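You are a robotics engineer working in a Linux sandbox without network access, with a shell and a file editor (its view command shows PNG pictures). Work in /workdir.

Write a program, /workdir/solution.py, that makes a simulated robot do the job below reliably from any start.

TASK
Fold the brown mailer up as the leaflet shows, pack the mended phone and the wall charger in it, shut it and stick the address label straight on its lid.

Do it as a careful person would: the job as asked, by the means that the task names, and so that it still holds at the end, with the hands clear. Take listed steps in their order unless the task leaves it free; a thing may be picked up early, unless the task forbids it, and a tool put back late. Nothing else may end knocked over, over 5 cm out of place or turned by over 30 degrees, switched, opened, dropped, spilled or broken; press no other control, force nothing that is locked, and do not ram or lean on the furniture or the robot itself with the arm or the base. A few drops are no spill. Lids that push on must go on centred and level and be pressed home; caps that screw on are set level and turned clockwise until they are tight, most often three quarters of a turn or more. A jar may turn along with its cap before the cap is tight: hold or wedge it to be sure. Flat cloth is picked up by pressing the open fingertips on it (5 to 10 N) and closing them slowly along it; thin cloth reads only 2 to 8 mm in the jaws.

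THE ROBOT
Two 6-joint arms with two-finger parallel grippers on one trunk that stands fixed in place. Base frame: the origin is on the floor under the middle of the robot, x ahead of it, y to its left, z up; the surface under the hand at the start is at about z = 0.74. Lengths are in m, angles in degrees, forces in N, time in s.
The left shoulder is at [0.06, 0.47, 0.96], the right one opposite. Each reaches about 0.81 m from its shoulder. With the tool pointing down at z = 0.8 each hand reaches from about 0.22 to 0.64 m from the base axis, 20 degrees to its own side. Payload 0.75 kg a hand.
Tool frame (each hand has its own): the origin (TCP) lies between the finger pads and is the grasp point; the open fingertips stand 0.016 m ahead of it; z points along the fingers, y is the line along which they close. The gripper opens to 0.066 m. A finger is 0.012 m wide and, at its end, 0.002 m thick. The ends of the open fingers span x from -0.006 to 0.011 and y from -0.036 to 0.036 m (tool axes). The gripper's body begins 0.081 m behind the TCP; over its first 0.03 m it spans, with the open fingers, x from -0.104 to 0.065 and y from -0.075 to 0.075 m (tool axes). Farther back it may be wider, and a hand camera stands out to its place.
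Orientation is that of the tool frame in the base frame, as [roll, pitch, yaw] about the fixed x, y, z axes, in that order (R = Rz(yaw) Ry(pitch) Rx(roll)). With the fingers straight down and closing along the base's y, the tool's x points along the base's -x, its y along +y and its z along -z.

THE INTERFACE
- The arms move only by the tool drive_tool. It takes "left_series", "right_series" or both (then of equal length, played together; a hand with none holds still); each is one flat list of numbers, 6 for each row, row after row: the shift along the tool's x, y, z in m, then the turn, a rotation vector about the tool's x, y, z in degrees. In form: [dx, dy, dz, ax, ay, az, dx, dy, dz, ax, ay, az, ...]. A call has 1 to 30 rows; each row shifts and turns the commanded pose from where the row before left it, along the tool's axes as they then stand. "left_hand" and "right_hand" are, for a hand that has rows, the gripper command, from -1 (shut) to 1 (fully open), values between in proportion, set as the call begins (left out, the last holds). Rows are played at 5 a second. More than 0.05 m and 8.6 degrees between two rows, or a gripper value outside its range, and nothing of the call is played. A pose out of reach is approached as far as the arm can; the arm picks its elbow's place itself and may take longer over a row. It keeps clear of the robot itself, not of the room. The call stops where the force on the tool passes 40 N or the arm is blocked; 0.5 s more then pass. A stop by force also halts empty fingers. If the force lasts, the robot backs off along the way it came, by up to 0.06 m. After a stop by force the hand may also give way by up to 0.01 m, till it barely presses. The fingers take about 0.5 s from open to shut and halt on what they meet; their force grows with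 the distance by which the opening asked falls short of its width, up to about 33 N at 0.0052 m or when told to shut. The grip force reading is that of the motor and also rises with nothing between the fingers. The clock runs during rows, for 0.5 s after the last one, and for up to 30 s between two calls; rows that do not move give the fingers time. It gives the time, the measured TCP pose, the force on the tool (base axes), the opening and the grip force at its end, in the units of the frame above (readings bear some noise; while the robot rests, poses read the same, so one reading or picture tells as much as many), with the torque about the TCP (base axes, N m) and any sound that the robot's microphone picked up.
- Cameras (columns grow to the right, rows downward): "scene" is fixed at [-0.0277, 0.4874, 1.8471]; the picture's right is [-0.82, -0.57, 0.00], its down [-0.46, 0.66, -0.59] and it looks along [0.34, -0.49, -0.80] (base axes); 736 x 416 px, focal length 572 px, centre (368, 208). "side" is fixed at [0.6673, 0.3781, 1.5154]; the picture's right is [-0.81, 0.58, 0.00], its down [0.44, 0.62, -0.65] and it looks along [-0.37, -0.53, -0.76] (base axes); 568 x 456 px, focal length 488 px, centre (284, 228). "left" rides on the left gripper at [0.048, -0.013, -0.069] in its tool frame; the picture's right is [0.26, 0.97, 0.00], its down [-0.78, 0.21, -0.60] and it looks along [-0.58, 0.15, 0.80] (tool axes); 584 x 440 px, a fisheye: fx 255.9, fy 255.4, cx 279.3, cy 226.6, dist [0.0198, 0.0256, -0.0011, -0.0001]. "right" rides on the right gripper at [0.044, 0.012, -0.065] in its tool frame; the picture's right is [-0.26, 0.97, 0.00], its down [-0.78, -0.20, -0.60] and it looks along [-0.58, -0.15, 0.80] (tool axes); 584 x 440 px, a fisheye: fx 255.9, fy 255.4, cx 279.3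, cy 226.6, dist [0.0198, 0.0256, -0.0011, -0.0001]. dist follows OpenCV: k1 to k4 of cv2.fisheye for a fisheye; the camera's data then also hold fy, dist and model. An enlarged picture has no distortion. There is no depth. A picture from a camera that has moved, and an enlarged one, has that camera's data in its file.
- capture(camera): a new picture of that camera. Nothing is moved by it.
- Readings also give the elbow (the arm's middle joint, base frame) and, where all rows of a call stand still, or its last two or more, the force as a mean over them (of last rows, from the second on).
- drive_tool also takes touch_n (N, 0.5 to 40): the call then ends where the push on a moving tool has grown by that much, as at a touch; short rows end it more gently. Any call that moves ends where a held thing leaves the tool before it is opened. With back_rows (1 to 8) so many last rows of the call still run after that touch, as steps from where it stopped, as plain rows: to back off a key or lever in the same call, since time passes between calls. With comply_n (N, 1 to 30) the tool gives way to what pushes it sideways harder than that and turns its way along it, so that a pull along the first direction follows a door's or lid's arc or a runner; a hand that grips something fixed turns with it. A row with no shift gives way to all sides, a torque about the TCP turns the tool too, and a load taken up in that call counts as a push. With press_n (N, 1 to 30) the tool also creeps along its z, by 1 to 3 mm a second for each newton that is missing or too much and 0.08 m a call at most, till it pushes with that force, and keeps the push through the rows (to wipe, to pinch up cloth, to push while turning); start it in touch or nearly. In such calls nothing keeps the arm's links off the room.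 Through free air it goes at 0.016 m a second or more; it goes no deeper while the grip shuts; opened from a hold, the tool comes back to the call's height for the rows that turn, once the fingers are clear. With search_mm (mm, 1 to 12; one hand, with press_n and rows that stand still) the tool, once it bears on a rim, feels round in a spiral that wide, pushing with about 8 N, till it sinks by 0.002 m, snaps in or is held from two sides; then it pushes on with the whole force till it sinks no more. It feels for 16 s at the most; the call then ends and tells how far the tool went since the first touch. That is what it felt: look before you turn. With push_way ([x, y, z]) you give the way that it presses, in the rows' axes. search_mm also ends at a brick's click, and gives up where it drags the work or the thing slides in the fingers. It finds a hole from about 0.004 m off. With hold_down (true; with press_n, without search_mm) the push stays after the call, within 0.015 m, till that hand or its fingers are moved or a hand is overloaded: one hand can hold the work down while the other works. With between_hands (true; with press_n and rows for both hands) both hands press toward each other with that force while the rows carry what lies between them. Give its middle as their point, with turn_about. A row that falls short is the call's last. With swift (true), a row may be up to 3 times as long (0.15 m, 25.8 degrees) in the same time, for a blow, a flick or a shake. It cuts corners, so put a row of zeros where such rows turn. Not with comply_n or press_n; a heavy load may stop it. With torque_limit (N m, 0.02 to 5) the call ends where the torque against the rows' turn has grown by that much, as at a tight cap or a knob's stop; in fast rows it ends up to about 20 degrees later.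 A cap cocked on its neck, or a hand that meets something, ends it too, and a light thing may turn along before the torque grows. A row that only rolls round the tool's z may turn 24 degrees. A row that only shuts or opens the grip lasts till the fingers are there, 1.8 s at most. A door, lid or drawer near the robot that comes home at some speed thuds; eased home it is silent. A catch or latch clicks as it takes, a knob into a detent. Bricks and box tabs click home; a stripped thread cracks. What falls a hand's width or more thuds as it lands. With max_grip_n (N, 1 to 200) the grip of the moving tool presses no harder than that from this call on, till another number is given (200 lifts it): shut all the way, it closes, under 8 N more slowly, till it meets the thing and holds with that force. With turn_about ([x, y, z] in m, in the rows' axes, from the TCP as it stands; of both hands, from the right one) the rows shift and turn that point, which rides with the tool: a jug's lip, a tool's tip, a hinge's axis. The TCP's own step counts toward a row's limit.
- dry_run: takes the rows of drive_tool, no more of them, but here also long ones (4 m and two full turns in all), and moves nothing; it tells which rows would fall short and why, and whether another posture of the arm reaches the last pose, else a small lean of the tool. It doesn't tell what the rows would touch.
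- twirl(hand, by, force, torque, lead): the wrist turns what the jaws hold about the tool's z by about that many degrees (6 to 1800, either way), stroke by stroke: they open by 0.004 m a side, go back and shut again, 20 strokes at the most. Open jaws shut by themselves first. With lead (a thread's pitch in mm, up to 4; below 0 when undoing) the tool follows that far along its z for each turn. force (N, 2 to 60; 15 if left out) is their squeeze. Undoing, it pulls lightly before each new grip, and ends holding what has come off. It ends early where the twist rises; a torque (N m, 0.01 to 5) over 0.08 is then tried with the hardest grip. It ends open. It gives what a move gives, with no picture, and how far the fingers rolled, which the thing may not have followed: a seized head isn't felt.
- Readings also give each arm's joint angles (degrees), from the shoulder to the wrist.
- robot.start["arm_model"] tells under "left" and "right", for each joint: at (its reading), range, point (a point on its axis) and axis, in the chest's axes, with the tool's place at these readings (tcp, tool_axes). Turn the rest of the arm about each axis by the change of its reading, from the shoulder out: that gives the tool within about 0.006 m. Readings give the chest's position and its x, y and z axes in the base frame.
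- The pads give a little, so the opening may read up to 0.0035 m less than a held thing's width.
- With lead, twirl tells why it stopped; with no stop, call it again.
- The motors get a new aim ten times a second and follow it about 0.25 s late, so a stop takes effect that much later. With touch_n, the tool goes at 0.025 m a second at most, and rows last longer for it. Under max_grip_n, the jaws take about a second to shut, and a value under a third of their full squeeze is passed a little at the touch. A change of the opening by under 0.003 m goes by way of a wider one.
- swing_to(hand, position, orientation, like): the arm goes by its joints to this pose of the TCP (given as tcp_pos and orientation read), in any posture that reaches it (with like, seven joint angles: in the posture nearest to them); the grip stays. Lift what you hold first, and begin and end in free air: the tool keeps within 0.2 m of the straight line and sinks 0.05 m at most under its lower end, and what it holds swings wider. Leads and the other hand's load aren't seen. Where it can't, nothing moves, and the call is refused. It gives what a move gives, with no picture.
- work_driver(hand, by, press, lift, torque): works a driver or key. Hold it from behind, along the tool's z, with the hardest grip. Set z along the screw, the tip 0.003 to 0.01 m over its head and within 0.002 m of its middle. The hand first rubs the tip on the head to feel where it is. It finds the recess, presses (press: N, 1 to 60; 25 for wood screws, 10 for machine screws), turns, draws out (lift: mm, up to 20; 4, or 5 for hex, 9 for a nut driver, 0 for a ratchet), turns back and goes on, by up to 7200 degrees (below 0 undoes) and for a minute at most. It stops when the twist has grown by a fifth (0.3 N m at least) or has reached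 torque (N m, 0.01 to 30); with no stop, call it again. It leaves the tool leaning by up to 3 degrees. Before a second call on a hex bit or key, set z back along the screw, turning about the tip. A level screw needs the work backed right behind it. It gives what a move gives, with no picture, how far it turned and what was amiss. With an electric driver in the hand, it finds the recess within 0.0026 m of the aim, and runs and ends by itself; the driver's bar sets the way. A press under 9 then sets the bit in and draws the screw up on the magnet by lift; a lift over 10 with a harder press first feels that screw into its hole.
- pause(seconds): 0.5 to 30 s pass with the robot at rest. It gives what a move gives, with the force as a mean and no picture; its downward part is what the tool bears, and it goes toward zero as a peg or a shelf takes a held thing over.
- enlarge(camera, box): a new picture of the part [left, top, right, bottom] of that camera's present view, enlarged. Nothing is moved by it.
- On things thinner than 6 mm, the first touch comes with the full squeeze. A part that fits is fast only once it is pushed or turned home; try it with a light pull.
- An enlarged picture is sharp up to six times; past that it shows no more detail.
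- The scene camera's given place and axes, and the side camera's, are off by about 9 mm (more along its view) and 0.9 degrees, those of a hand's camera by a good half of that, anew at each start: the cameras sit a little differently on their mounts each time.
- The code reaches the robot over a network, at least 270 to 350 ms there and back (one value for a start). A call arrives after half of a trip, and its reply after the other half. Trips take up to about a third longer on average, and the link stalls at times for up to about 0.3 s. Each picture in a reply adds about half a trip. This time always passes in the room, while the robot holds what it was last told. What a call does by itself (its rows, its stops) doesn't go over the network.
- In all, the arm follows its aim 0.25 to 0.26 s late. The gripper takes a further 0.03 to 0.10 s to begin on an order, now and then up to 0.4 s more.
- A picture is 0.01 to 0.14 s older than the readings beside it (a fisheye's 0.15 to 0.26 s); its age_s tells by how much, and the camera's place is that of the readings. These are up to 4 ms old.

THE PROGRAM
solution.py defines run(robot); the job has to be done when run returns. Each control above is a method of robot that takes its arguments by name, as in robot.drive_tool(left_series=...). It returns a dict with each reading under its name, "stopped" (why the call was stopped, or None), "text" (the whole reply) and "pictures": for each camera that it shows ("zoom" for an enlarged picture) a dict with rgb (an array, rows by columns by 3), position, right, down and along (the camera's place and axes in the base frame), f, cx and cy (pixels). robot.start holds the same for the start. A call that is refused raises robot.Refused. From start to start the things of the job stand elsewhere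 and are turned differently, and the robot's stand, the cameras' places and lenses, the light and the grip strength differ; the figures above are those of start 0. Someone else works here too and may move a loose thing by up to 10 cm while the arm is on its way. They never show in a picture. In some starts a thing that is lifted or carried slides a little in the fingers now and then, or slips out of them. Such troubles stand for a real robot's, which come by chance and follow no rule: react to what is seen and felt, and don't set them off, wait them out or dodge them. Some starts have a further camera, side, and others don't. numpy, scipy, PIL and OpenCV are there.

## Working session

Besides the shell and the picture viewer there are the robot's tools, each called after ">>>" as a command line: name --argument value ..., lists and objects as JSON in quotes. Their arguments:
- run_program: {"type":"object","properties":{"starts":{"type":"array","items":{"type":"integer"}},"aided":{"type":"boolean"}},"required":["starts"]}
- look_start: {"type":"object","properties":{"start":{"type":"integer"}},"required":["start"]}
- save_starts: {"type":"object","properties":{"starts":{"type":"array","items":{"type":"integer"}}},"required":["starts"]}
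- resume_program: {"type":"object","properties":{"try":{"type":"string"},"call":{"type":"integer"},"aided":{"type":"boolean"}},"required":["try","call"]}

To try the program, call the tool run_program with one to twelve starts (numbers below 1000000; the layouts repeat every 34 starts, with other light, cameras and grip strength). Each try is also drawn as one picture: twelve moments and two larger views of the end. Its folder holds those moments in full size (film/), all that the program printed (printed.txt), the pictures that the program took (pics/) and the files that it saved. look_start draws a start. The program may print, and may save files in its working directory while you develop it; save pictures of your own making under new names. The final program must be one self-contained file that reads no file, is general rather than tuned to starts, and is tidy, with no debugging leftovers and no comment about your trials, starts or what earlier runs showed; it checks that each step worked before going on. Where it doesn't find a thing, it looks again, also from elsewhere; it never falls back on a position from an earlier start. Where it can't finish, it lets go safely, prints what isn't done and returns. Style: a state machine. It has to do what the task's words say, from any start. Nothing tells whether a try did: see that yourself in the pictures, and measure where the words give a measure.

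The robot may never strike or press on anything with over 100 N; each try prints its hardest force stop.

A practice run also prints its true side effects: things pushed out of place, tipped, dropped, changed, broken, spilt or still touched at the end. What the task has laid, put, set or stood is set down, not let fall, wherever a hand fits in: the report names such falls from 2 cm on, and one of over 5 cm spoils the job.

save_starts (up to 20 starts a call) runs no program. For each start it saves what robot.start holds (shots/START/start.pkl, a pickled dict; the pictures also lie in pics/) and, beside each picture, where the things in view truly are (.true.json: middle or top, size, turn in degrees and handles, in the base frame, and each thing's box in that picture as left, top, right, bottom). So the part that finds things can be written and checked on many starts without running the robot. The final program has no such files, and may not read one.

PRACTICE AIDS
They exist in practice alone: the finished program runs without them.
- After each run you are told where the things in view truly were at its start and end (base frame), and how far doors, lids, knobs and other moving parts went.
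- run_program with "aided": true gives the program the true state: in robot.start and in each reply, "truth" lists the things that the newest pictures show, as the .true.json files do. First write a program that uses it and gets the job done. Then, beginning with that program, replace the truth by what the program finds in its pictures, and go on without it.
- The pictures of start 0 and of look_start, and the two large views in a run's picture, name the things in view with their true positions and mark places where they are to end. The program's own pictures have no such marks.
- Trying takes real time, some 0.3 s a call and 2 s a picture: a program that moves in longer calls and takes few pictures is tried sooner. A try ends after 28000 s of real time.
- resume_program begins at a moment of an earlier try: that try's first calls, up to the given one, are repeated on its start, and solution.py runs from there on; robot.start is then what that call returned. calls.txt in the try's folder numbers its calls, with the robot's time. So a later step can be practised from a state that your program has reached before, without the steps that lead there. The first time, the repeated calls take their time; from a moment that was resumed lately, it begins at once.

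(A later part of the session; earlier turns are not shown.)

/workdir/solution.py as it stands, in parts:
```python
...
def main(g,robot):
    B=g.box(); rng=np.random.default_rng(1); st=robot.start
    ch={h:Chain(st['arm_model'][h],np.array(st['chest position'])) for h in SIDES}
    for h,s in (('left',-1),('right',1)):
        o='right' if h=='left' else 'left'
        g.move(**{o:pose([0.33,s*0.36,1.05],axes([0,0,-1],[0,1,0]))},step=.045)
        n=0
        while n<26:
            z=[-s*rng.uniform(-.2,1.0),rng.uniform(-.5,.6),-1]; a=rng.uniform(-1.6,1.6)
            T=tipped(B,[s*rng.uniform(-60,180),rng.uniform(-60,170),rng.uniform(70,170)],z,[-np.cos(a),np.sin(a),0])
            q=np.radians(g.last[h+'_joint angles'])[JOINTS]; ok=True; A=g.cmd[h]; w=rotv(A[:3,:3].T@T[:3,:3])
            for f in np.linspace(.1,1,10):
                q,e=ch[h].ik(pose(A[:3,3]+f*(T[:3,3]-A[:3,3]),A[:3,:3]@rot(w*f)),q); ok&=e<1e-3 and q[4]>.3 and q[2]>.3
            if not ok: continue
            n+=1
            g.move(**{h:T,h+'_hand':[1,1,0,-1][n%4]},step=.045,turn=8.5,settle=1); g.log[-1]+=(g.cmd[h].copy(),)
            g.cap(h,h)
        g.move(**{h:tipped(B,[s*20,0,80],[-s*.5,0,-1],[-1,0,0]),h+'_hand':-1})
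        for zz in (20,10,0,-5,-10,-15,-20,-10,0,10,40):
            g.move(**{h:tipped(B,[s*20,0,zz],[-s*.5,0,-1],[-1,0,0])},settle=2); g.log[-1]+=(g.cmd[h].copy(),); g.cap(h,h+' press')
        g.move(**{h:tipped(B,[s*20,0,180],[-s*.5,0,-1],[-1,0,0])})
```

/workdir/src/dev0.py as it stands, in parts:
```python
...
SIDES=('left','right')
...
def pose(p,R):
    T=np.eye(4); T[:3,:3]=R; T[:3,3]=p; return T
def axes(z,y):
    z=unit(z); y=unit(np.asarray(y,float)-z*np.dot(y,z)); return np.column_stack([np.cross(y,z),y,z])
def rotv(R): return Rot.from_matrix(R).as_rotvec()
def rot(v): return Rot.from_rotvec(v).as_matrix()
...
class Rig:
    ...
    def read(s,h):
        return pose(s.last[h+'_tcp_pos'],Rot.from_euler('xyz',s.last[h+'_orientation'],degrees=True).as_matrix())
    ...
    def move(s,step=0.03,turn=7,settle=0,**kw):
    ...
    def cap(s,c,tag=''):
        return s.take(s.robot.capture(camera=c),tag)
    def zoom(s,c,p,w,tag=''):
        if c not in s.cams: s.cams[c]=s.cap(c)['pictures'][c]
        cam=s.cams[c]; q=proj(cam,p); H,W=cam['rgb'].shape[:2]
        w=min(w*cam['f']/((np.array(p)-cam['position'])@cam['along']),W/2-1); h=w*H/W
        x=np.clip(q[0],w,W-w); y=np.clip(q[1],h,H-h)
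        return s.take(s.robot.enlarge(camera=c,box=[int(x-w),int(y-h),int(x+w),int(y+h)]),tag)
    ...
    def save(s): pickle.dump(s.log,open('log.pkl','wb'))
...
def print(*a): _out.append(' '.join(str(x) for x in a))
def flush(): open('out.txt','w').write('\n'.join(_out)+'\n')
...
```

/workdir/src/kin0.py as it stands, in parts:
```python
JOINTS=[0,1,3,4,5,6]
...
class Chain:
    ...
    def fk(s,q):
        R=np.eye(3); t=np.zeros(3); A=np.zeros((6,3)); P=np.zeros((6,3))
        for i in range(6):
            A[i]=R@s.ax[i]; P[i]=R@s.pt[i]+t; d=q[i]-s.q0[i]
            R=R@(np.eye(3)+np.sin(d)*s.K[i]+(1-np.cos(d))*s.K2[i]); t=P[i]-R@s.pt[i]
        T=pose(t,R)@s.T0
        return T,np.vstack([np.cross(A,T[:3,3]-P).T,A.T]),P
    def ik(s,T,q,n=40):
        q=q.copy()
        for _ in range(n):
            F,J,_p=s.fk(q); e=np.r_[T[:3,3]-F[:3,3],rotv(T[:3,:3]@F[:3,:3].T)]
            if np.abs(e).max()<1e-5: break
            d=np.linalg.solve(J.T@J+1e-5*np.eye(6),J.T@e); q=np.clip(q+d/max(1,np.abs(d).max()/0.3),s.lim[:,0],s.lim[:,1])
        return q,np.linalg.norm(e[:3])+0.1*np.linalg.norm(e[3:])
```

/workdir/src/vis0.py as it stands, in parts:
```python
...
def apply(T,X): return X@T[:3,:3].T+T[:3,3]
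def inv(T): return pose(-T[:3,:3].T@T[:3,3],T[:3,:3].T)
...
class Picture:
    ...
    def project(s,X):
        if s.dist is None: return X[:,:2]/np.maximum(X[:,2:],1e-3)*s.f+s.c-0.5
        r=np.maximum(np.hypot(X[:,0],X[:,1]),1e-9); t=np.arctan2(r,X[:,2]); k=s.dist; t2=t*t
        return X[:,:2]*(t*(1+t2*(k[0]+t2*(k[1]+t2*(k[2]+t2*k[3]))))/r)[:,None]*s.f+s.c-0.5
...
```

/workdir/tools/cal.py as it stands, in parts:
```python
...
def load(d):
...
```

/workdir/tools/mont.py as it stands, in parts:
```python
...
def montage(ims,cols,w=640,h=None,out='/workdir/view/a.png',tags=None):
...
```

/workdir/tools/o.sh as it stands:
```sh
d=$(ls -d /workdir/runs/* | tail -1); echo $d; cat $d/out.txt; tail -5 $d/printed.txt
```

View /workdir/view/a.png

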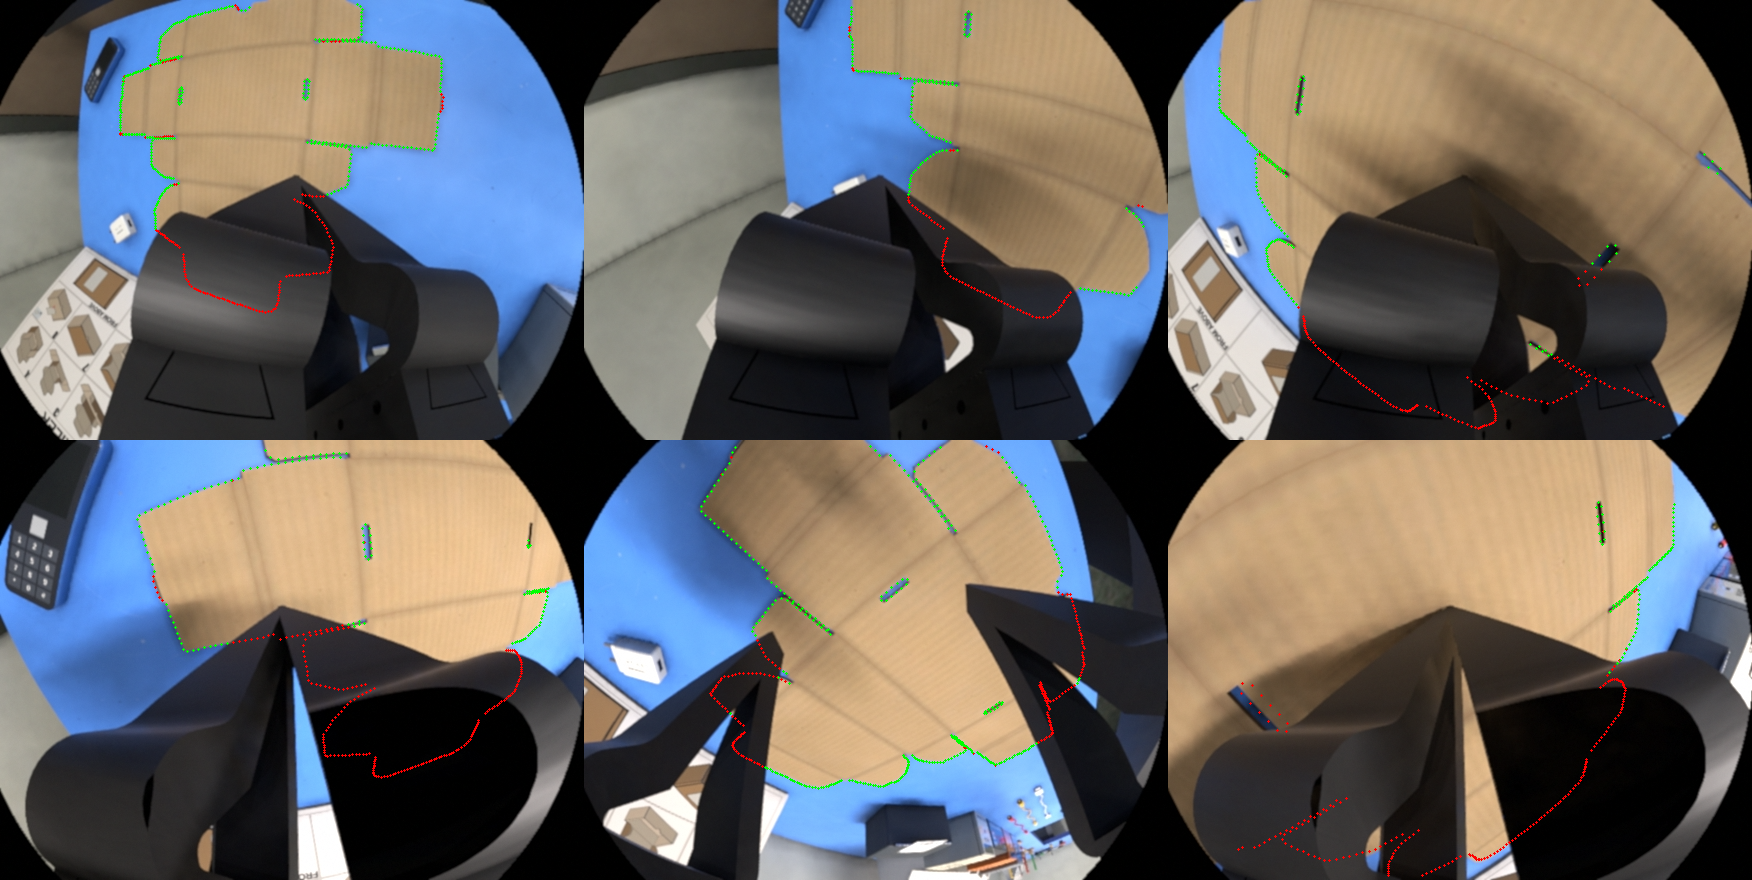

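```bash
cd /workdir
python3 - <<'E'
exec(open('tools/cal.py').read())
ch,out=pickle.load(open('/tmp/cal12.pkl','rb'))
for h in SIDES:
    D=[o for o in out[h] if o['tag']==h]; q=np.array([o['q'] for o in D]); qc=np.array([o['qc'] for o in D]); e=np.degrees(q-qc)[1:]
    # direction of the last part of each move
    sg=[]
    for a,b in zip(D[:-1],D[1:]):
        A,Bq=a['C'],b['C']; w=rotv(A[:3,:3].T@Bq[:3,:3]); f=.85
        q2,_=ch[h].ik(pose(A[:3,3]+f*(Bq[:3,3]-A[:3,3]),A[:3,:3]@rot(w*f)),b['qc']); sg.append(np.degrees(b['qc']-q2))
    sg=np.array(sg)
    for j in range(6):
        print(h,j,'+',np.sort(e[sg[:,j]>.5,j]).round(2),' -',np.sort(e[sg[:,j]<-.5,j]).round(2))
ims=[]
for h in SIDES:
    for k in (3,4,5,6):
        o=out[h][k]; im=o['pic'].rgb[110:270,140:440]; ims.append((255*(im/255)**.6).astype('u1')); print(h,o['gap'])
montage(ims[1:4]+ims[5:8],2,900)
E
```

```text
left 0 + [-0.28 -0.25 -0.25 -0.22 -0.17 -0.16 -0.15 -0.15 -0.11  0.01]  - [0.01 0.14 0.15 0.22 0.23 0.24 0.31 0.32 0.34 0.41]
left 1 + [-1.   -0.88 -0.86 -0.65 -0.47 -0.41 -0.32 -0.3  -0.3  -0.24 -0.18 -0.16 -0.08]  - [0.23 0.61 0.67 0.75 0.78 0.92 1.08]
left 2 + [-0.7  -0.66 -0.57 -0.4  -0.26 -0.12 -0.08  0.08]  - [-0.21  0.12  0.15  0.21  0.22  0.26  0.31  0.65  1.01  1.12  1.13  1.83]
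left 3 + [-0.64 -0.59 -0.4  -0.29 -0.2  -0.13  0.02  0.18  0.4   0.8   0.83  1.08]  - [-0.32 -0.06  0.15  0.15  0.24  0.25  0.28  0.33  0.42  0.45  1.16  1.39]
left 4 + [-0.96 -0.46 -0.41 -0.31 -0.27 -0.13 -0.11 -0.02  0.08  0.18  0.19  0.27  0.35  0.46]  - [-0.28 -0.27 -0.21 -0.09  0.01  0.18  0.26  0.3   0.31  0.64]
left 5 + [-1.25 -1.16 -0.9  -0.6  -0.6  -0.58 -0.36 -0.29 -0.26 -0.24 -0.17]  - [-1.13 -0.98 -0.75 -0.66 -0.13  0.13  0.23  0.24  0.28  0.48  0.57  0.62  0.9   1.06]
right 0 + [-0.3  -0.28 -0.2  -0.15 -0.1  -0.08 -0.06 -0.03  0.01  0.06  0.28]  - [0.22 0.22 0.24 0.26 0.29 0.37 0.37 0.39 0.42 0.43 0.43]
right 1 + [-0.68 -0.58 -0.55 -0.5  -0.48 -0.45 -0.45 -0.32 -0.24 -0.2  -0.07 -0.05 -0.03  0.01  0.08  0.12  0.13]  - [0.78 0.84 0.93 0.94 0.96 1.41]
right 2 + [-0.82 -0.78 -0.59 -0.43 -0.27 -0.18 -0.09]  - [-0.49 -0.26 -0.22  0.02  0.06  0.19  0.23  0.29  0.43  0.47  0.53  0.61  0.62  0.72  0.74]
right 3 + [-0.89 -0.57 -0.5  -0.48 -0.35 -0.32 -0.26 -0.24 -0.01  0.1   0.14  0.29  0.71]  - [-0.87 -0.77 -0.59 -0.37 -0.25 -0.13 -0.12  0.11  0.13  0.43  0.45]
right 4 + [-0.55 -0.39 -0.37 -0.25 -0.24 -0.23 -0.19 -0.19 -0.1  -0.06 -0.02  0.05  0.09  0.13  0.28  0.42]  - [-0.59 -0.38 -0.06  0.13  0.34  0.49  0.52  0.78]
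right 5 + [-0.39 -0.2  -0.17 -0.13 -0.1  -0.08  0.01  0.07  0.14  0.17  0.17  0.47]  - [-0.3   0.02  0.16  0.28  0.29  0.36  0.53  0.53  0.59  0.71  0.74  0.82  0.95]
left 0.0657
left 0.0657
left 0.0326
left 0.0
right 0.0654
right 0.0654
right 0.0324
right 0.0001
```

View /workdir/view/a.png

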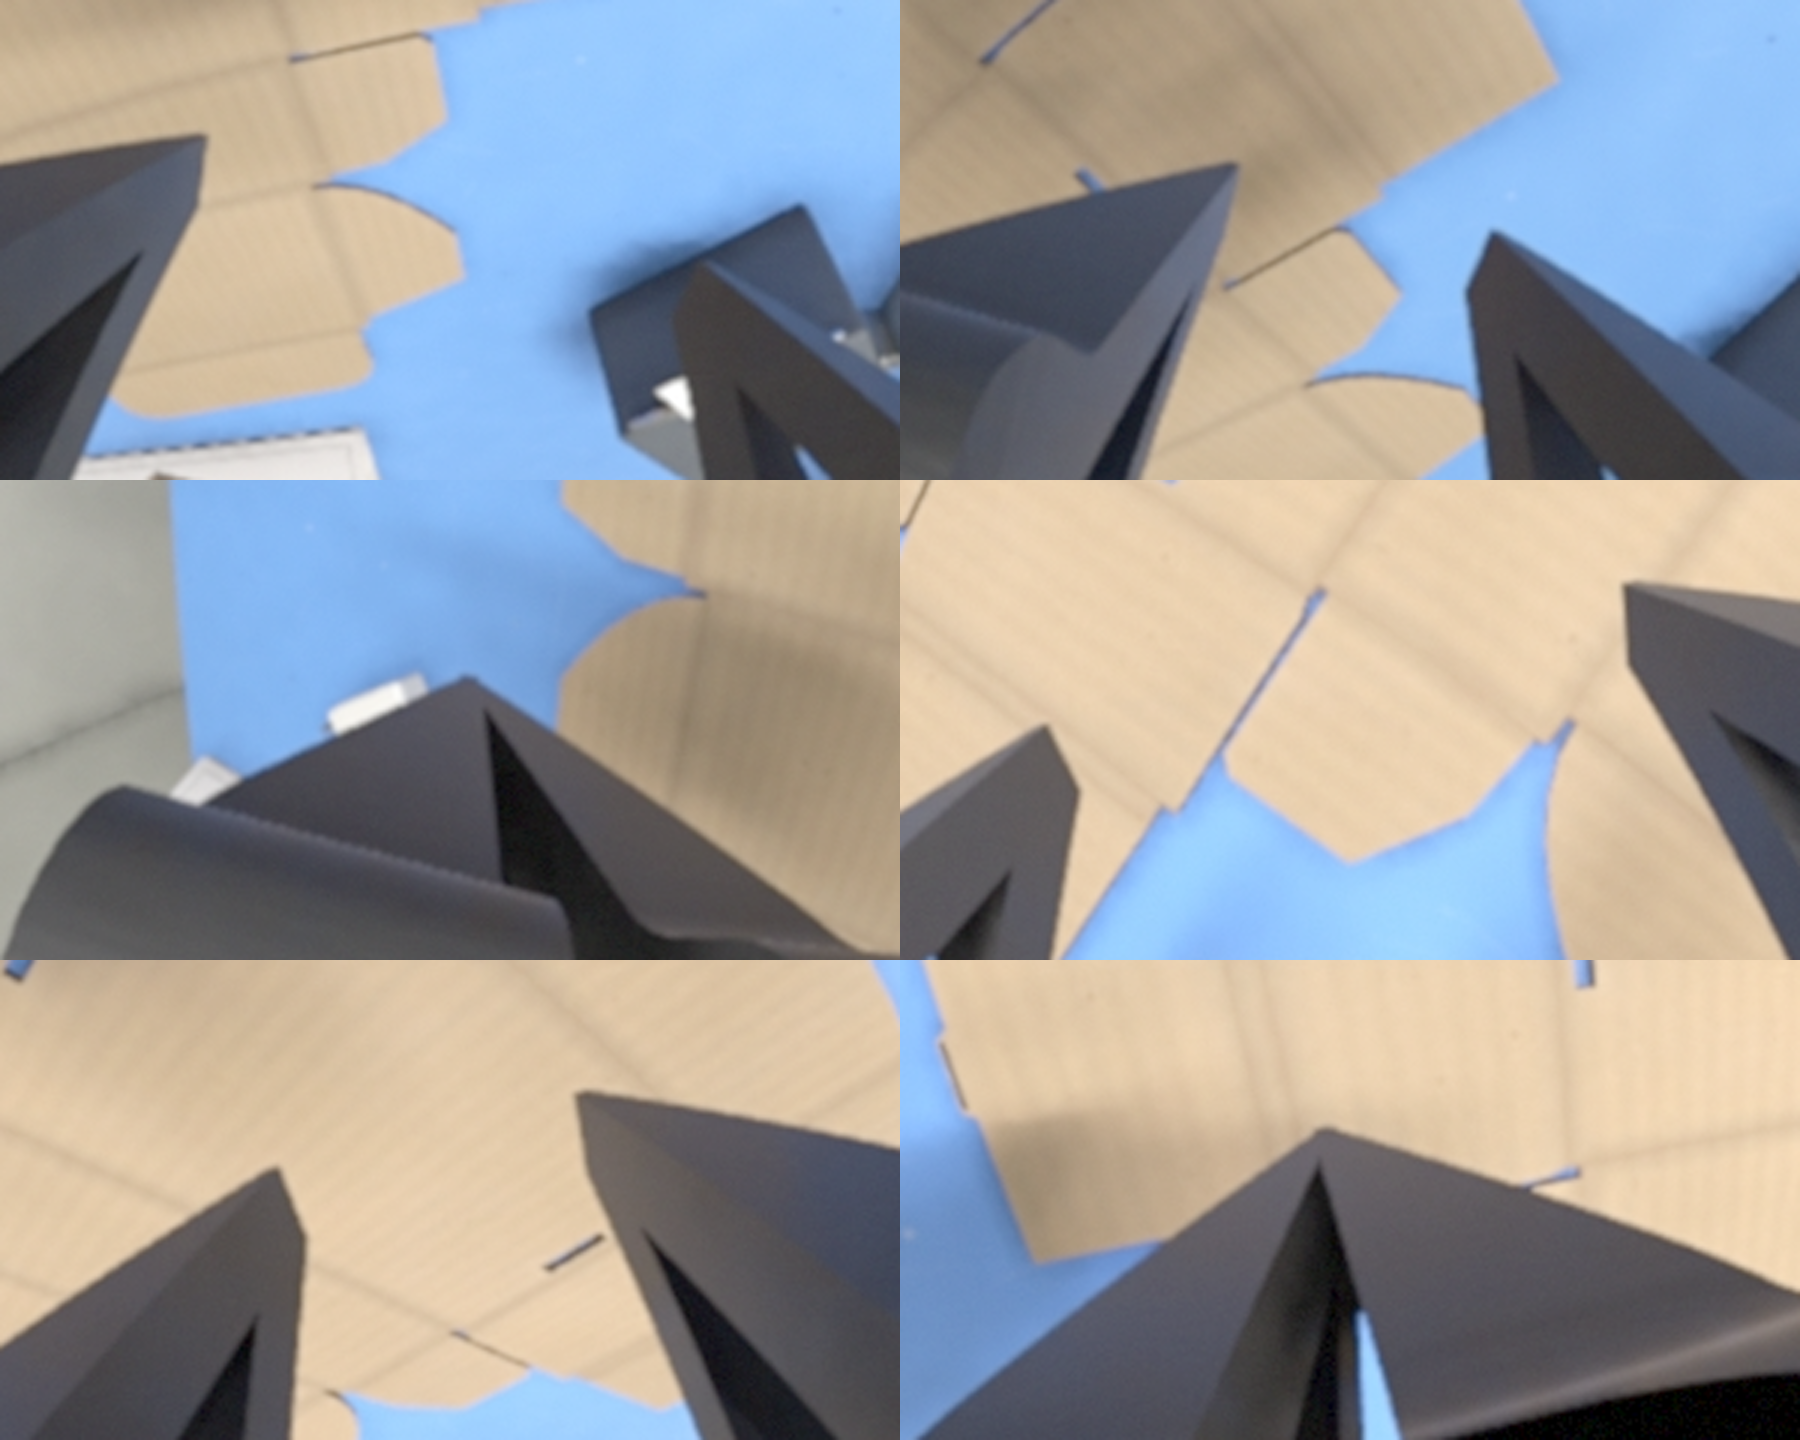

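```bash
cd /workdir; python3 - <<'E'
exec(open('tools/cal.py').read())
from scipy.optimize import least_squares
ch,out=pickle.load(open('/tmp/cal12.pkl','rb'))
obs={'left':[(65.7,-1,0,206,135),(65.7,-1,1,198,207),(65.7,1,0,706,262),(65.7,1,1,675,320),(32.6,-1,0,338,164),(32.6,1,0,595,232),(32.6,1,1,567,293),(0,0,0,469,197)],
'right':[(65.4,-1,0,146,245),(65.4,-1,1,180,313),(65.4,1,0,724,104),(65.4,1,1,730,183),(32.4,-1,0,277,207),(32.4,-1,1,306,280),(32.4,1,0,577,134),(32.4,1,1,587,208),(0,0,0,424,168)]}
cal={}
for h in SIDES:
    D=[o for o in out[h] if o['tag']==h]; X0=inv(D[0]['tool'])@D[0]['Tr']; pic=D[0]['pic']
    def res(x):
        r=[]
        X=X0@pose(x[6:9],rot(x[9:12]))
        for o in D:
            T=pose(x[12:15],rot(x[15:18]))@ch[h].fk(o['q']+x[:6])[0]@X
            E=inv(o['T'])@T; tip=apply(inv(X0),np.array([[0,0,.016]]))[0]
            r+=list(np.r_[(apply(T,tip)-apply(o['T'],tip))*1000,np.degrees(rotv(E[:3,:3]))*3])
        for gap,s,k,u,v in obs[h]:
            P=np.array([[x[18+k],s*(gap/2000+x[21])+x[22],x[20]]])
            r+=list(pic.project(apply(inv(X),P))[0]-((np.array([u,v])+.5)/3-.5+[140,110]))
        return np.r_[r,x[:12]*3,x[12:18]*100]
    s=least_squares(res,np.r_[np.zeros(18),.007,-.003,.016,0,0],loss='soft_l1'); x=s.x
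    print(h,'off',np.degrees(x[:6]).round(2),'cam',x[6:9]*1000,np.degrees(x[9:12]),'base',x[12:18]*1000,'\n  finger',x[18:]*1000,res(x)[len(D)*6:-18].round(1))
    cal[h]=(x[:6],X0@pose(x[6:9],rot(x[9:12])),pose(x[12:15],rot(x[15:18])))
    sg=[]
    for a,b in zip(D[:-1],D[1:]):
        A,Bq=a['C'],b['C']; w=rotv(A[:3,:3].T@Bq[:3,:3]); f=.85
        q2,_=ch[h].ik(pose(A[:3,3]+f*(Bq[:3,3]-A[:3,3]),A[:3,:3]@rot(w*f)),b['qc']); sg.append(np.degrees(b['qc']-q2))
    def res2(x):
        return np.array([np.degrees(o['q']-ch[h].ik(pose(x[:3],rot(x[3:6]))@o['C'],o['qc'])[0])+x[6:12]*np.tanh(g/.3)-x[12:18] for o,g in zip(D[1:],sg)])
    s=least_squares(lambda x:np.r_[res2(x).ravel(),x[12:]*.3],np.zeros(18),loss='soft_l1',f_scale=.2,diff_step=None,x_scale=np.r_[[.01]*6,[1]*12],jac='3-point'); print('  E',s.x[:3]*1000,np.degrees(s.x[3:6]),'fr',s.x[6:12],'bias',s.x[12:],'rms',res2(s.x).std(0))
pickle.dump(cal,open('cal12.pkl','wb'))
st=pickle.load(open('shots/12/start.pkl','rb')); print(st['left_orientation'],st['right_orientation'])
E
```

```text
left off [-0.1   0.46 -0.27  0.08  0.32  5.85] cam [-5.6797  3.1437 -1.0627] [ 0.3618  0.6315 -0.4981] base [ 4.9689  0.2201 -1.377   0.2932 -6.1863 -2.1177] 
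  finger [ 7.8722 -2.0287 16.0828  0.4797  0.2888] [ 0.   0.2 -0.7 -0.1 -0.4  0.  -0.3  0.1  0.1  0.2  0.1 -0.5  0.3 -0.   0.7  0. ]
  E [  4.5785 -16.4907   2.9823] [-0.8651 -0.2343 -0.023 ] fr [0.2159 0.5896 0.5273 0.2666 0.1325 0.4684] bias [ 0.0001  0.2244  0.6142 -0.3026  0.1485  0.0191] rms [0.1169 0.4581 0.4681 0.312  0.3163 0.3433]
right off [-1.25 -0.06 -0.76  4.17  1.51 -0.97] cam [-2.803   1.6582 12.8729] [-0.4279  0.3532  0.8379] base [-0.8203  2.6686 -1.9319  5.3043  1.1751 -0.2491] 
  finger [ 7.9175 -1.6949 15.5575  0.2903  0.2098] [-0.   0.1 -0.  -0.5  0.  -0.3 -0.1 -0.2  0.   0.1  0.1 -0.4 -0.4 -0.2  0.9  1.4 -0.2  0.3]
  E [15.4732 14.0323  1.4883] [ 0.6429 -0.7789 -0.0364] fr [0.169  0.6085 0.4267 0.1663 0.1036 0.2837] bias [ 0.      0.392   0.763  -0.1846  0.0366  0.059 ] rms [0.1371 0.2322 0.3096 0.2024 0.3114 0.2163]
[178.8, -0.8, 179.7] [-179.3, -0.8, -179.8]
```

```bash
cd /workdir
cat > src/dev1.py <<'E'
TIP=np.array([0.003,0,0.016]); GAIN=np.array([50,265,227,12,45,10.]); LAG=np.radians([.2,.6,.45,.2,.12,.35])
def at(B,tip,z,y,side=0):
    """TCP pose with the fingertip (y offset side mm) at tip (mm, box frame)."""
    R=B[:3,:3]@axes(z,y); return pose(apply(B,np.array(tip,float)/1000)-R@(TIP+[0,side/1000,0]),R)
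class Arm:
    def __init__(s,h,st,cal):
        s.h=h; s.ch=Chain(st['arm_model'][h],np.array(st['chest position'])); s.delta,s.X,s.base=cal
        s.sign=np.zeros(6); s.trim=np.zeros(6); s.F=np.zeros(3)
    def update(s,r):
        h=s.h; s.read=pose(r[h+'_tcp_pos'],Rot.from_euler('xyz',r[h+'_orientation'],degrees=True).as_matrix())
        q=np.radians(r[h+'_joint angles'])[JOINTS]
        for _ in range(2):
            F,J,_p=s.ch.fk(q); W=np.array([1/3e-5]*3+[1/5e-4]*3); e=np.r_[s.read[:3,3]-F[:3,3],rotv(s.read[:3,:3]@F[:3,:3].T)]*W; J=J*W[:,None]
            q0=np.radians(r[h+'_joint angles'])[JOINTS]; q=q+np.linalg.solve(J.T@J+np.eye(6)/5e-4**2,J.T@e+(q0-q)/5e-4**2)
        s.q=q; s.T=s.base@s.ch.fk(q+s.delta)[0]; s.gap=r[h+'_finger_gap']
    def solve(s,T,q):
        q,e=s.ch.ik(inv(s.base)@T,q+s.delta); return q-s.delta,e
    def command(s,q,F):
        T,J,P=s.ch.fk(q); A=J[3:].T; tip=apply(T,TIP)
        sag=np.cross(A,T[:3,3]-0.1*T[:3,2]-P)@np.array([0,0,-SAG])
        return q+LAG*s.sign+s.trim+(np.cross(A,tip-P)@F-sag)/GAIN
SAG=0.0
class Rig2(Rig):
    def __init__(s,robot,cal,model=None):
        s.arm={h:Arm(h,model or robot.start,cal[h]) for h in SIDES}; Rig.__init__(s,robot)
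        for h,a in s.arm.items(): a.qd=a.q.copy(); a.goal=a.T.copy(); a.qc=a.q.copy()
    def take(s,r,tag=''):
        if 'left_tcp_pos' in r:
            for a in s.arm.values(): a.update(r)
        return Rig.take(s,r,tag)
    def sync(s,h,T):
        a=s.arm[h]; q,e=a.solve(T,a.q); C=a.ch.fk(q)[0]; like=list(np.degrees(q)); like.insert(2,0.)
        r=s.take(s.robot.swing_to(hand=h,position=[float(x) for x in C[:3,3]],orientation=[float(x) for x in Rot.from_matrix(C[:3,:3]).as_euler('xyz',degrees=True)],like=[float(x) for x in like]))
        s.cmd[h]=C; a.qd=q; a.qc=q; a.goal=T; return r
    def go(s,step=0.03,turn=7,settle=0,force={},**kw):
        way={h:kw.pop(h) for h in SIDES if h in kw}; way={h:(w if isinstance(w,list) else [w]) for h,w in way.items()}
        n=max(len(w) for w in way.values()); way={h:w+[w[-1]]*(n-len(w)) for h,w in way.items()}
        seq={h:[] for h in way}; cur={h:s.arm[h].goal for h in way}
        for i in range(n):
            m=max(1,*[int(np.ceil(max(np.linalg.norm(way[h][i][:3,3]-cur[h][:3,3])/step,np.degrees(np.linalg.norm(rotv(cur[h][:3,:3].T@way[h][i][:3,:3])))/turn)-1e-6)) for h in way])
            for h in way:
                A,B=cur[h],way[h][i]; w=rotv(A[:3,:3].T@B[:3,:3])
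                seq[h]+=[pose(A[:3,3]+(B[:3,3]-A[:3,3])*k/m,A[:3,:3]@rot(w*k/m)) for k in range(1,m+1)]; cur[h]=B
        out={}
        for h in way:
            a=s.arm[h]; out[h]=[]; F1=np.array(force.get(h,a.F),float)
            for k,T in enumerate(seq[h]):
                q,e=a.solve(T,a.qd)
                if e>2e-3: raise RuntimeError(f'{h} unreachable {e} {np.degrees(q)}')
                a.sign=np.clip(a.sign+(q-a.qd)/np.radians(.1),-1,1); a.qd=q; a.qc=a.command(q,F1); out[h].append(a.ch.fk(a.qc)[0])
            a.goal=cur[h]; a.F=F1
        return s.move(step=.0499,turn=8.55,settle=settle,**out,**kw)
    def fix(s,*hs,tol=0.001,n=3):
        for i in range(n):
            bad=[h for h in hs if np.linalg.norm(apply(s.arm[h].T,TIP)-apply(s.arm[h].goal,TIP))>tol]
            if not bad: break
            for h in bad:
                a=s.arm[h]; e=a.qd-a.q; a.trim=a.trim+0.8*e; a.sign=np.clip(a.sign+e/np.radians(.25),-1,1)
            s.go(**{h:s.arm[h].goal for h in bad})
    def tip(s,h,B,side=0): return np.round(apply(inv(B)@s.arm[h].T,TIP+[0,side/1000,0])*1000,1)
    def st(s,h,B,tag='',side=0):
        a=s.arm[h]; T,J,P=a.ch.fk(a.q); Jt=np.vstack([np.cross(J[3:].T,apply(T,TIP)-P).T])
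        m=s.truth['brown mailer']
        print(tag,h[0],'goal',np.round(apply(inv(B)@a.goal,TIP+[0,side/1000,0])*1000,1),'is',s.tip(h,B,side),'F',np.round(B[:3,:3].T@s.last[h+'_force']),m['centre'],m['yaw'],m['tilt'],{SHORT.get(k,k):v['now'] for k,v in s.truth.items() if abs(v.get('now',0))>0.6})
    def box(s):
        A=[];Bp=[]
        for t in s.log[-1][1]['truth']:
            n=t['name'].replace('brown mailer','').strip(); sg=-1 if 'left' in n else 1; n=n.replace('left ','').replace('right ','')
            c={'outer wall':(88.3,0),'back wall':(0,51.5),'front wall':(0,-51.5)}.get(n)
            if c: A.append((sg*c[0]/1000,c[1]/1000)); Bp.append(t['pivot'][:2])
            if t['name']=='brown mailer': A.append((0,0)); Bp.append(t['centre'][:2])
        if len(A)<3: return Rig.box(s)
        A=np.array(A)@[1,1j];Bp=np.array(Bp)@[1,1j]; a=np.angle(np.sum((Bp-Bp.mean())*np.conj(A-A.mean()))); t=Bp.mean()-A.mean()*np.exp(1j*a)
        return pose([t.real,t.imag,.74],rot([0,0,a]))
SHORT={'back wall':'back','front wall':'front','tuck flap':'tuck'}
for _n,_s in (('left','L'),('right','R')):
    SHORT.update({_n+' '+a:b+_s for a,b in (('outer wall','outer'),('wall top','top'),('inner wall','inner'),('front ear','fear'),('back ear','bear'),('lid wing','wing'))})
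def run(robot):
    g=Rig2(robot,CAL,robot.start if 'arm_model' in robot.start else MODEL)
    try: main(g,robot)
    finally: g.save(); flush()
E
python3 - <<'E'
import pickle,numpy as np
cal=pickle.load(open('/workdir/cal12.pkl','rb')); st=pickle.load(open('/workdir/shots/12/start.pkl','rb'))
open('/workdir/src/cal12.py','w').write('CAL={'+','.join(f"'{h}':("+','.join(f'np.array({np.round(x,6).tolist()})' for x in v)+')' for h,v in cal.items())+'}\nMODEL='+repr({k:st[k] for k in ('arm_model','chest position')})+'\n')
E
cat > exp/e4.py <<'E'
def main(g,robot):
    B=g.box()
    print(robot.dry_run(left_series=[0,0,0,0,0,0])['text'][:600]); print(robot.dry_run(left_series=[-1.0,0,0,0,0,0])['text'][:900])
    L=lambda p: at(B,p,[.7,0,-1],[0,1,0])
    Rr=lambda p,z=[-.7,0,-1]: at(B,p,z,[-1,0,0])
    r=g.sync('left',L([-50,0,150])); print(r['text'][:200]); g.st('left',B,'sync'); g.sync('right',Rr([235,22,150])); g.st('right',B,'sync')
    g.go(left=L([-50,0,20]),right=Rr([228,22,15]),left_hand=-1,right_hand=-1); g.cap('scene'); g.st('left',B); g.st('right',B)
    for i in range(2): g.fix('left','right',n=1); g.st('left',B,'fix'); g.st('right',B,'fix')
    g.go(left=L([-50,0,6]),right=Rr([222,22,3]),step=.008); g.st('left',B); g.st('right',B)
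    g.go(left=L([-50,0,5]),right=Rr([220,22,0]),force={'left':[0,0,-15],'right':[0,0,-3]}); g.st('left',B,'press'); g.st('right',B,'press')
    B=g.box()
    for u in (212,208,205):
        g.go(right=Rr([u,22,0]),step=.004); g.st('right',B,'in')
    g.cap('right','in')
    for a in (1,2,4,7,10,20,30,45,60,75,90):
        r=max(116-a*.5,100); t=np.radians(a)
        g.go(right=Rr([88+r*np.cos(t),22,r*np.sin(t)]),step=.005,force={'right':[0,0,0]}); g.st('right',B,'arc %d'%a)
        if a in (4,20,60): g.cap('right','arc%d'%a)
    g.go(right=Rr([230,0,150])); g.st('right',B,'off'); g.zoom('scene',apply(B,np.array([.15,0,.05])),0.2,'off')
    for i in range(2):
        g.take(robot.pause(seconds=3)); g.st('right',B,'wait')
E
cat > mk.sh <<'E'
cd /workdir; cat src/dev0.py src/kin0.py src/vis0.py src/cal12.py src/dev1.py exp/$1.py > solution.py; python3 -m py_compile solution.py
E
sh mk.sh e4
```

```text
(no output)
```

>>> run_program --starts '[12]' --aided true

```text
start 12: the program ran to its end; ended at 44 s after 32 calls; force stops 0; side effects: rp mailer is still touched; picture: runs/008_start12/film.png
truly, at the start (base frame, m): brown mailer middle [0.332, -0.066, 0.741], turned -85.0 degrees; mended phone middle [0.288, -0.341, 0.748], turned -37.0 degrees; brown mailer inside top [0.336, -0.066, 0.743], turned -85.0 degrees; wall charger middle [0.555, -0.262, 0.749], turned -54.0 degrees; address label middle [0.515, 0.187, 0.815], turned -56.0 degrees; brown mailer left outer wall middle [0.321, 0.051, 0.741], turned to -0.0 degrees (shut 90.0, open 0.0); brown mailer left wall top middle [0.318, 0.084, 0.741], turned to -0.0 degrees (shut 90.0, open 0.0); brown mailer left back ear middle [0.401, 0.048, 0.741], turned to 0.0 degrees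 (shut 90.0, open 0.0); brown mailer left inner wall middle [0.315, 0.116, 0.741], turned to -0.0 degrees (shut 90.0, open 0.0); brown mailer left front ear middle [0.243, 0.034, 0.741], turned to -0.0 degrees (shut 90.0, open 0.0); brown mailer left lid wing middle [0.483, 0.046, 0.741], turned to 0.0 degrees (shut 90.0, open 0.0); brown mailer back wall middle [0.412, -0.059, 0.741], turned to -0.0 degrees (shut 90.0, open 0.0); brown mailer front wall middle [0.251, -0.073, 0.741], turned to 0.0 degrees (shut 90.0, open 0.0); brown mailer right inner wall middle [0.348, -0.248, 0.741], turned to -0.0 degrees (shut 90.0, open 0.0); brown mailer right wall top middle [0.345, -0.217, 0.741], turned to -0.0 degrees (shut 90.0, open 0.0); brown mailer right outer wall middle [0.342, -0.184, 0.741], turned to -0.0 degrees (shut 90.0, open 0.0)
truly, at the end (base frame, m): brown mailer middle [0.332, -0.066, 0.741], turned -85.0 degrees; mended phone middle [0.288, -0.341, 0.748], turned -37.0 degrees; brown mailer inside top [0.336, -0.066, 0.743], turned -85.0 degrees; wall charger middle [0.555, -0.262, 0.749], turned -54.0 degrees; address label middle [0.515, 0.187, 0.815], turned -56.0 degrees; brown mailer left outer wall middle [0.321, 0.051, 0.742], turned to 0.2 degrees (shut 90.0, open 0.0); brown mailer left front ear middle [0.243, 0.034, 0.742], turned to 0.0 degrees (shut 90.0, open 0.0); brown mailer left wall top middle [0.319, 0.084, 0.742], turned to -0.0 degrees (shut 90.0, open 0.0); brown mailer left back ear middle [0.402, 0.048, 0.742], turned to 0.0 degrees (shut 90.0, open 0.0); brown mailer front wall middle [0.251, -0.073, 0.742], turned to 0.2 degrees (shut 90.0, open 0.0); brown mailer back wall middle [0.413, -0.059, 0.742], turned to 0.0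 degrees (shut 90.0, open 0.0); brown mailer left inner wall middle [0.316, 0.116, 0.742], turned to -0.0 degrees (shut 90.0, open 0.0); brown mailer left lid wing middle [0.483, 0.046, 0.742], turned to -0.0 degrees (shut 90.0, open 0.0); brown mailer right inner wall middle [0.348, -0.248, 0.742], turned to -0.0 degrees (shut 90.0, open 0.0); brown mailer lid middle [0.492, -0.052, 0.742], turned to -0.0 degrees (shut 90.0, open 0.0); brown mailer right outer wall middle [0.342, -0.184, 0.742], turned to 0.0 degrees (shut 90.0, open 0.0)
truly, parts that move: brown mailer left outer wall turns from 90 (shut) to 0 (open) degrees: -0 at the start, -0 to 0.2 on the way, 0.2 at the end; brown mailer left wall top turns from 90 (shut) to 0 (open) degrees: -0 at the start, -0 to -0 on the way, -0 at the end; brown mailer left back ear turns from 90 (shut) to 0 (open) degrees: 0 at the start, 0 to 0 on the way, 0 at the end; brown mailer left inner wall turns from 90 (shut) to 0 (open) degrees: -0 at the start, -0 to -0 on the way, -0 at the end; brown mailer left front ear turns from 90 (shut) to 0 (open) degrees: -0 at the start, -0 to -0 on the way, 0 at the end; brown mailer left lid wing turns from 90 (shut) to 0 (open) degrees: 0 at the start, 0 to 0 on the way, -0 at the end; brown mailer back wall turns from 90 (shut) to 0 (open) degrees: -0 at the start, -0 to -0 on the way, 0 at the end; brown mailer front wall turns from 90 (shut) to 0 (open) degrees: 0 at the start, 0 to 0.2 on the way, 0.2 at the end
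```

```bash
cd /workdir; sh tools/o.sh; python3 tools/mont.py - 5: 3 500
```

```text
/workdir/runs/008_start12
every row is in reach
left hand would fall short: row 1 (row 1: the arm is stretched; short by 0.921 m and 0.0 degrees; no clear posture reaches the last pose from here)
t: 3.0
left_tcp_pos: [0.3262, -0.0063, 0.8889]
left_orientation: [177.7, 33.2, 89.0]
left_force: [5.7, -8.5, -2.3]
left_torque: [0.08, 0.1, 0.02]
left_finger_gap: 0.0658
left_finger_force: 0.0
left_jo
sync l goal [-50.   0. 150.] is [-53.4  -0.8 131.5] F [ 9.  5. -2.] [0.332, -0.066, 0.741] -85.0 0 {}
sync r goal [235.  22. 150.] is [234.8  19.9 147.8] F [0. 1. 3.] [0.332, -0.066, 0.741] -85.0 0 {}
 l goal [-50.   0.  20.] is [-56.2  -2.9   8.7] F [-2. -1.  4.] [0.332, -0.066, 0.741] -85.0 0 {}
 r goal [228.  22.  15.] is [229.   18.7   9.1] F [ 1. -5.  4.] [0.332, -0.066, 0.741] -85.0 0 {}
fix l goal [-50.   0.  20.] is [-50.8  -1.5  16.4] F [ 3.  2. -5.] [0.332, -0.066, 0.741] -85.0 0 {}
fix r goal [228.  22.  15.] is [227.5  23.3  14.5] F [ 0.  3. -5.] [0.332, -0.066, 0.741] -85.0 0 {}
fix l goal [-50.   0.  20.] is [-50.6  -1.6  17.9] F [-0. -0. -6.] [0.332, -0.066, 0.741] -85.0 0 {}
fix r goal [228.  22.  15.] is [228.6  20.   14.6] F [-0.  5. -6.] [0.332, -0.066, 0.741] -85.0 0 {}
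 l goal [-50.   0.   6.] is [-49.9  -1.8   5.9] F [-7. -3.  4.] [0.332, -0.066, 0.741] -85.0 0 {}
 r goal [222.  22.   3.] is [223.4  19.8   2.9] F [ 1. -3.  4.] [0.332, -0.066, 0.741] -85.0 0 {}
press l goal [-50.   0.   5.] is [-50.2  -1.6   4.5] F [-6. -3. 18.] [0.332, -0.066, 0.741] -85.0 0 {}
press r goal [220.  22.  -0.] is [223.3  19.   -0.4] F [ 4. -6. 10.] [0.332, -0.066, 0.741] -85.0 0 {}
in r goal [212.  22.  -0.] is [223.2  19.3  -0.6] F [11. -8. 15.] [0.332, -0.066, 0.741] -85.0 0 {}
in r goal [208.  22.  -0.] is [223.2  19.4  -0.6] F [ 15. -11.  17.] [0.332, -0.066, 0.741] -85.0 0 {}
in r goal [205.  22.  -0.] is [223.3  19.7  -0.9] F [ 18. -12.  20.] [0.332, -0.066, 0.741] -85.0 0 {}
arc 1 r goal [203.5  22.    2. ] is [210.5  21.5  -0. ] F [ 4. -1.  0.] [0.332, -0.066, 0.741] -85.0 0 {}
arc 2 r goal [202.9  22.    4. ] is [204.7  20.3   2.6] F [-0.  1. -6.] [0.332, -0.066, 0.741] -85.0 0 {}
arc 4 r goal [201.7  22.    8. ] is [202.8  19.7   6.9] F [-1.  1. -5.] [0.332, -0.066, 0.741] -85.0 0 {}
arc 7 r goal [199.7  22.   13.7] is [200.8  20.7  13.5] F [-1.  5. -5.] [0.332, -0.066, 0.741] -85.0 0 {}
arc 10 r goal [197.3  22.   19.3] is [198.6  19.5  17.5] F [ 0.  3. -6.] [0.332, -0.066, 0.741] -85.0 0 {}
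arc 20 r goal [187.6  22.   36.3] is [188.4  18.9  36.2] F [ 1. -1. -5.] [0.332, -0.066, 0.741] -85.0 0 {}
arc 30 r goal [175.5  22.   50.5] is [177.7  18.5  48.8] F [ 0. -1. -5.] [0.332, -0.066, 0.741] -85.0 0 {}
arc 45 r goal [158.7  22.   70.7] is [160.2  18.5  68.8] F [ 1. -1. -5.] [0.332, -0.066, 0.741] -85.0 0 {}
arc 60 r goal [138.   22.   86.6] is [140.3  17.7  83.9] F [ 1. -0. -5.] [0.332, -0.066, 0.741] -85.0 0 {}
arc 75 r goal [113.9  22.   96.6] is [115.1  18.9  94.5] F [ 3.  0. -4.] [0.332, -0.066, 0.741] -85.0 0 {}
arc 90 r goal [ 88.  22. 100.] is [91.8 19.  95.6] F [ 3. -4.  1.] [0.332, -0.066, 0.741] -85.0 0 {}
off r goal [230.   0. 150.] is [230.6  -6.  147.1] F [-1.  6. -2.] [0.332, -0.066, 0.741] -85.0 0 {}
wait r goal [230.   0. 150.] is [231.2  -6.9 147.4] F [-1.  6. -2.] [0.332, -0.066, 0.741] -85.0 0 {}
wait r goal [230.   0. 150.] is [231.3  -7.2 147.4] F [-2.  4. -2.] [0.332, -0.066, 0.741] -85.0 0 {}
10
```

View /workdir/view/a.png

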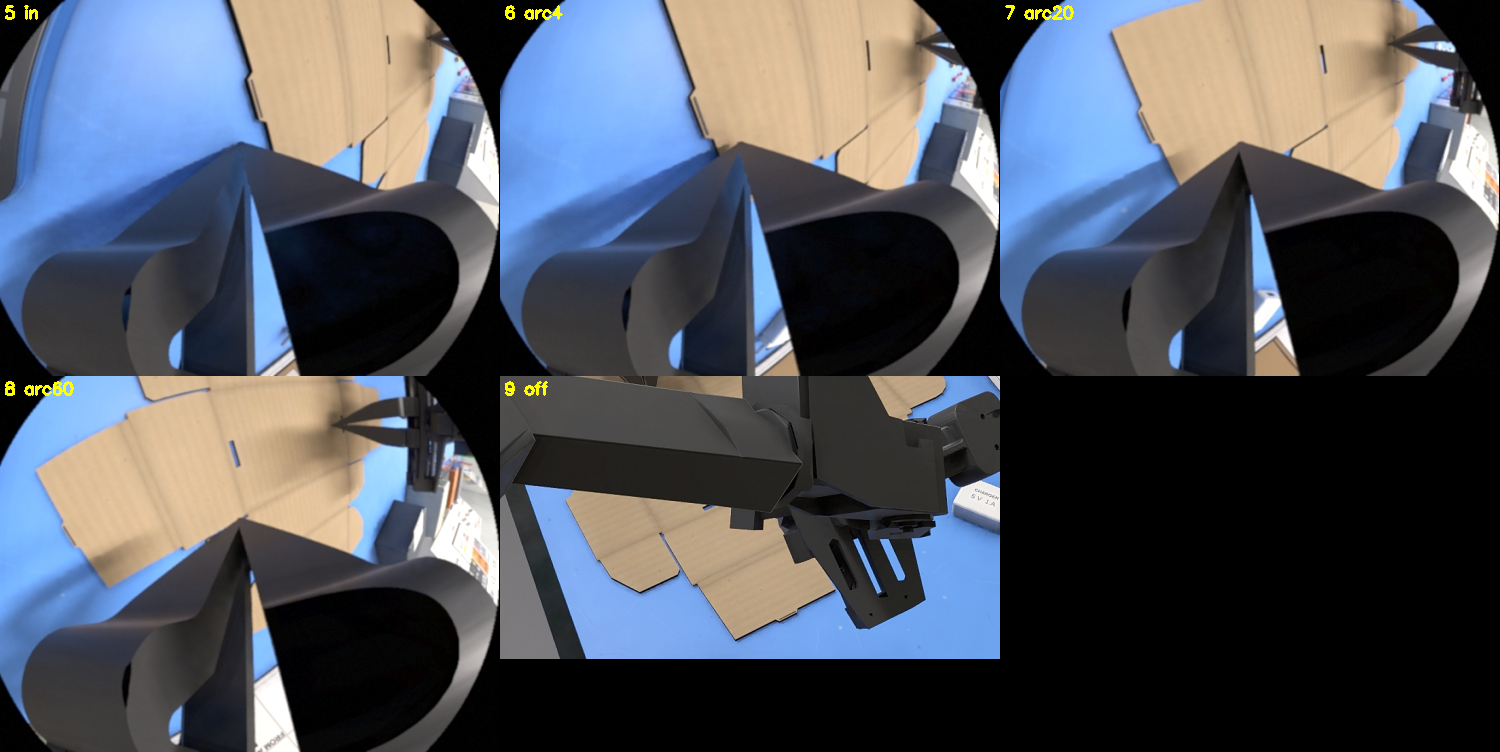

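```bash
cd /workdir; cat > exp/e5.py <<'E'
def main(g,robot):
    global LAG
    LAG=LAG*0
    B=g.box(); rng=np.random.default_rng(2); rec=[]
    mk=lambda s:at(B,[s*rng.uniform(130,200),rng.uniform(-60,170),rng.uniform(100,170)],[-s*rng.uniform(.1,1),rng.uniform(-.4,.5),-1],[-1,rng.uniform(-2,2),0])
    for h,s in (('left',-1),('right',1)): g.sync(h,at(B,[s*170,0,150],[-s*.5,0,-1],[-1,0,0]))
    for k in range(6):
        g.go(left=mk(-1),right=mk(1),step=.04)
        for j in range(7):
            if j not in (3,): sg={h:rng.choice([-1,1],6) for h in SIDES}
            T={}
            for h in SIDES:
                a=g.arm[h]; T[h]=a.base@a.ch.fk(a.qd+a.delta+np.radians(2.2)*sg[h]*(j!=3))[0]
            g.go(**T,step=[.05,.01,.004][k%3],settle=3*(j==3))
            rec.append({h:(g.arm[h].q.copy(),g.arm[h].qc.copy(),sg[h],k,j) for h in SIDES})
    pickle.dump(rec,open('rec.pkl','wb'))
E
sh mk.sh e5
```

```text
(no output)
```

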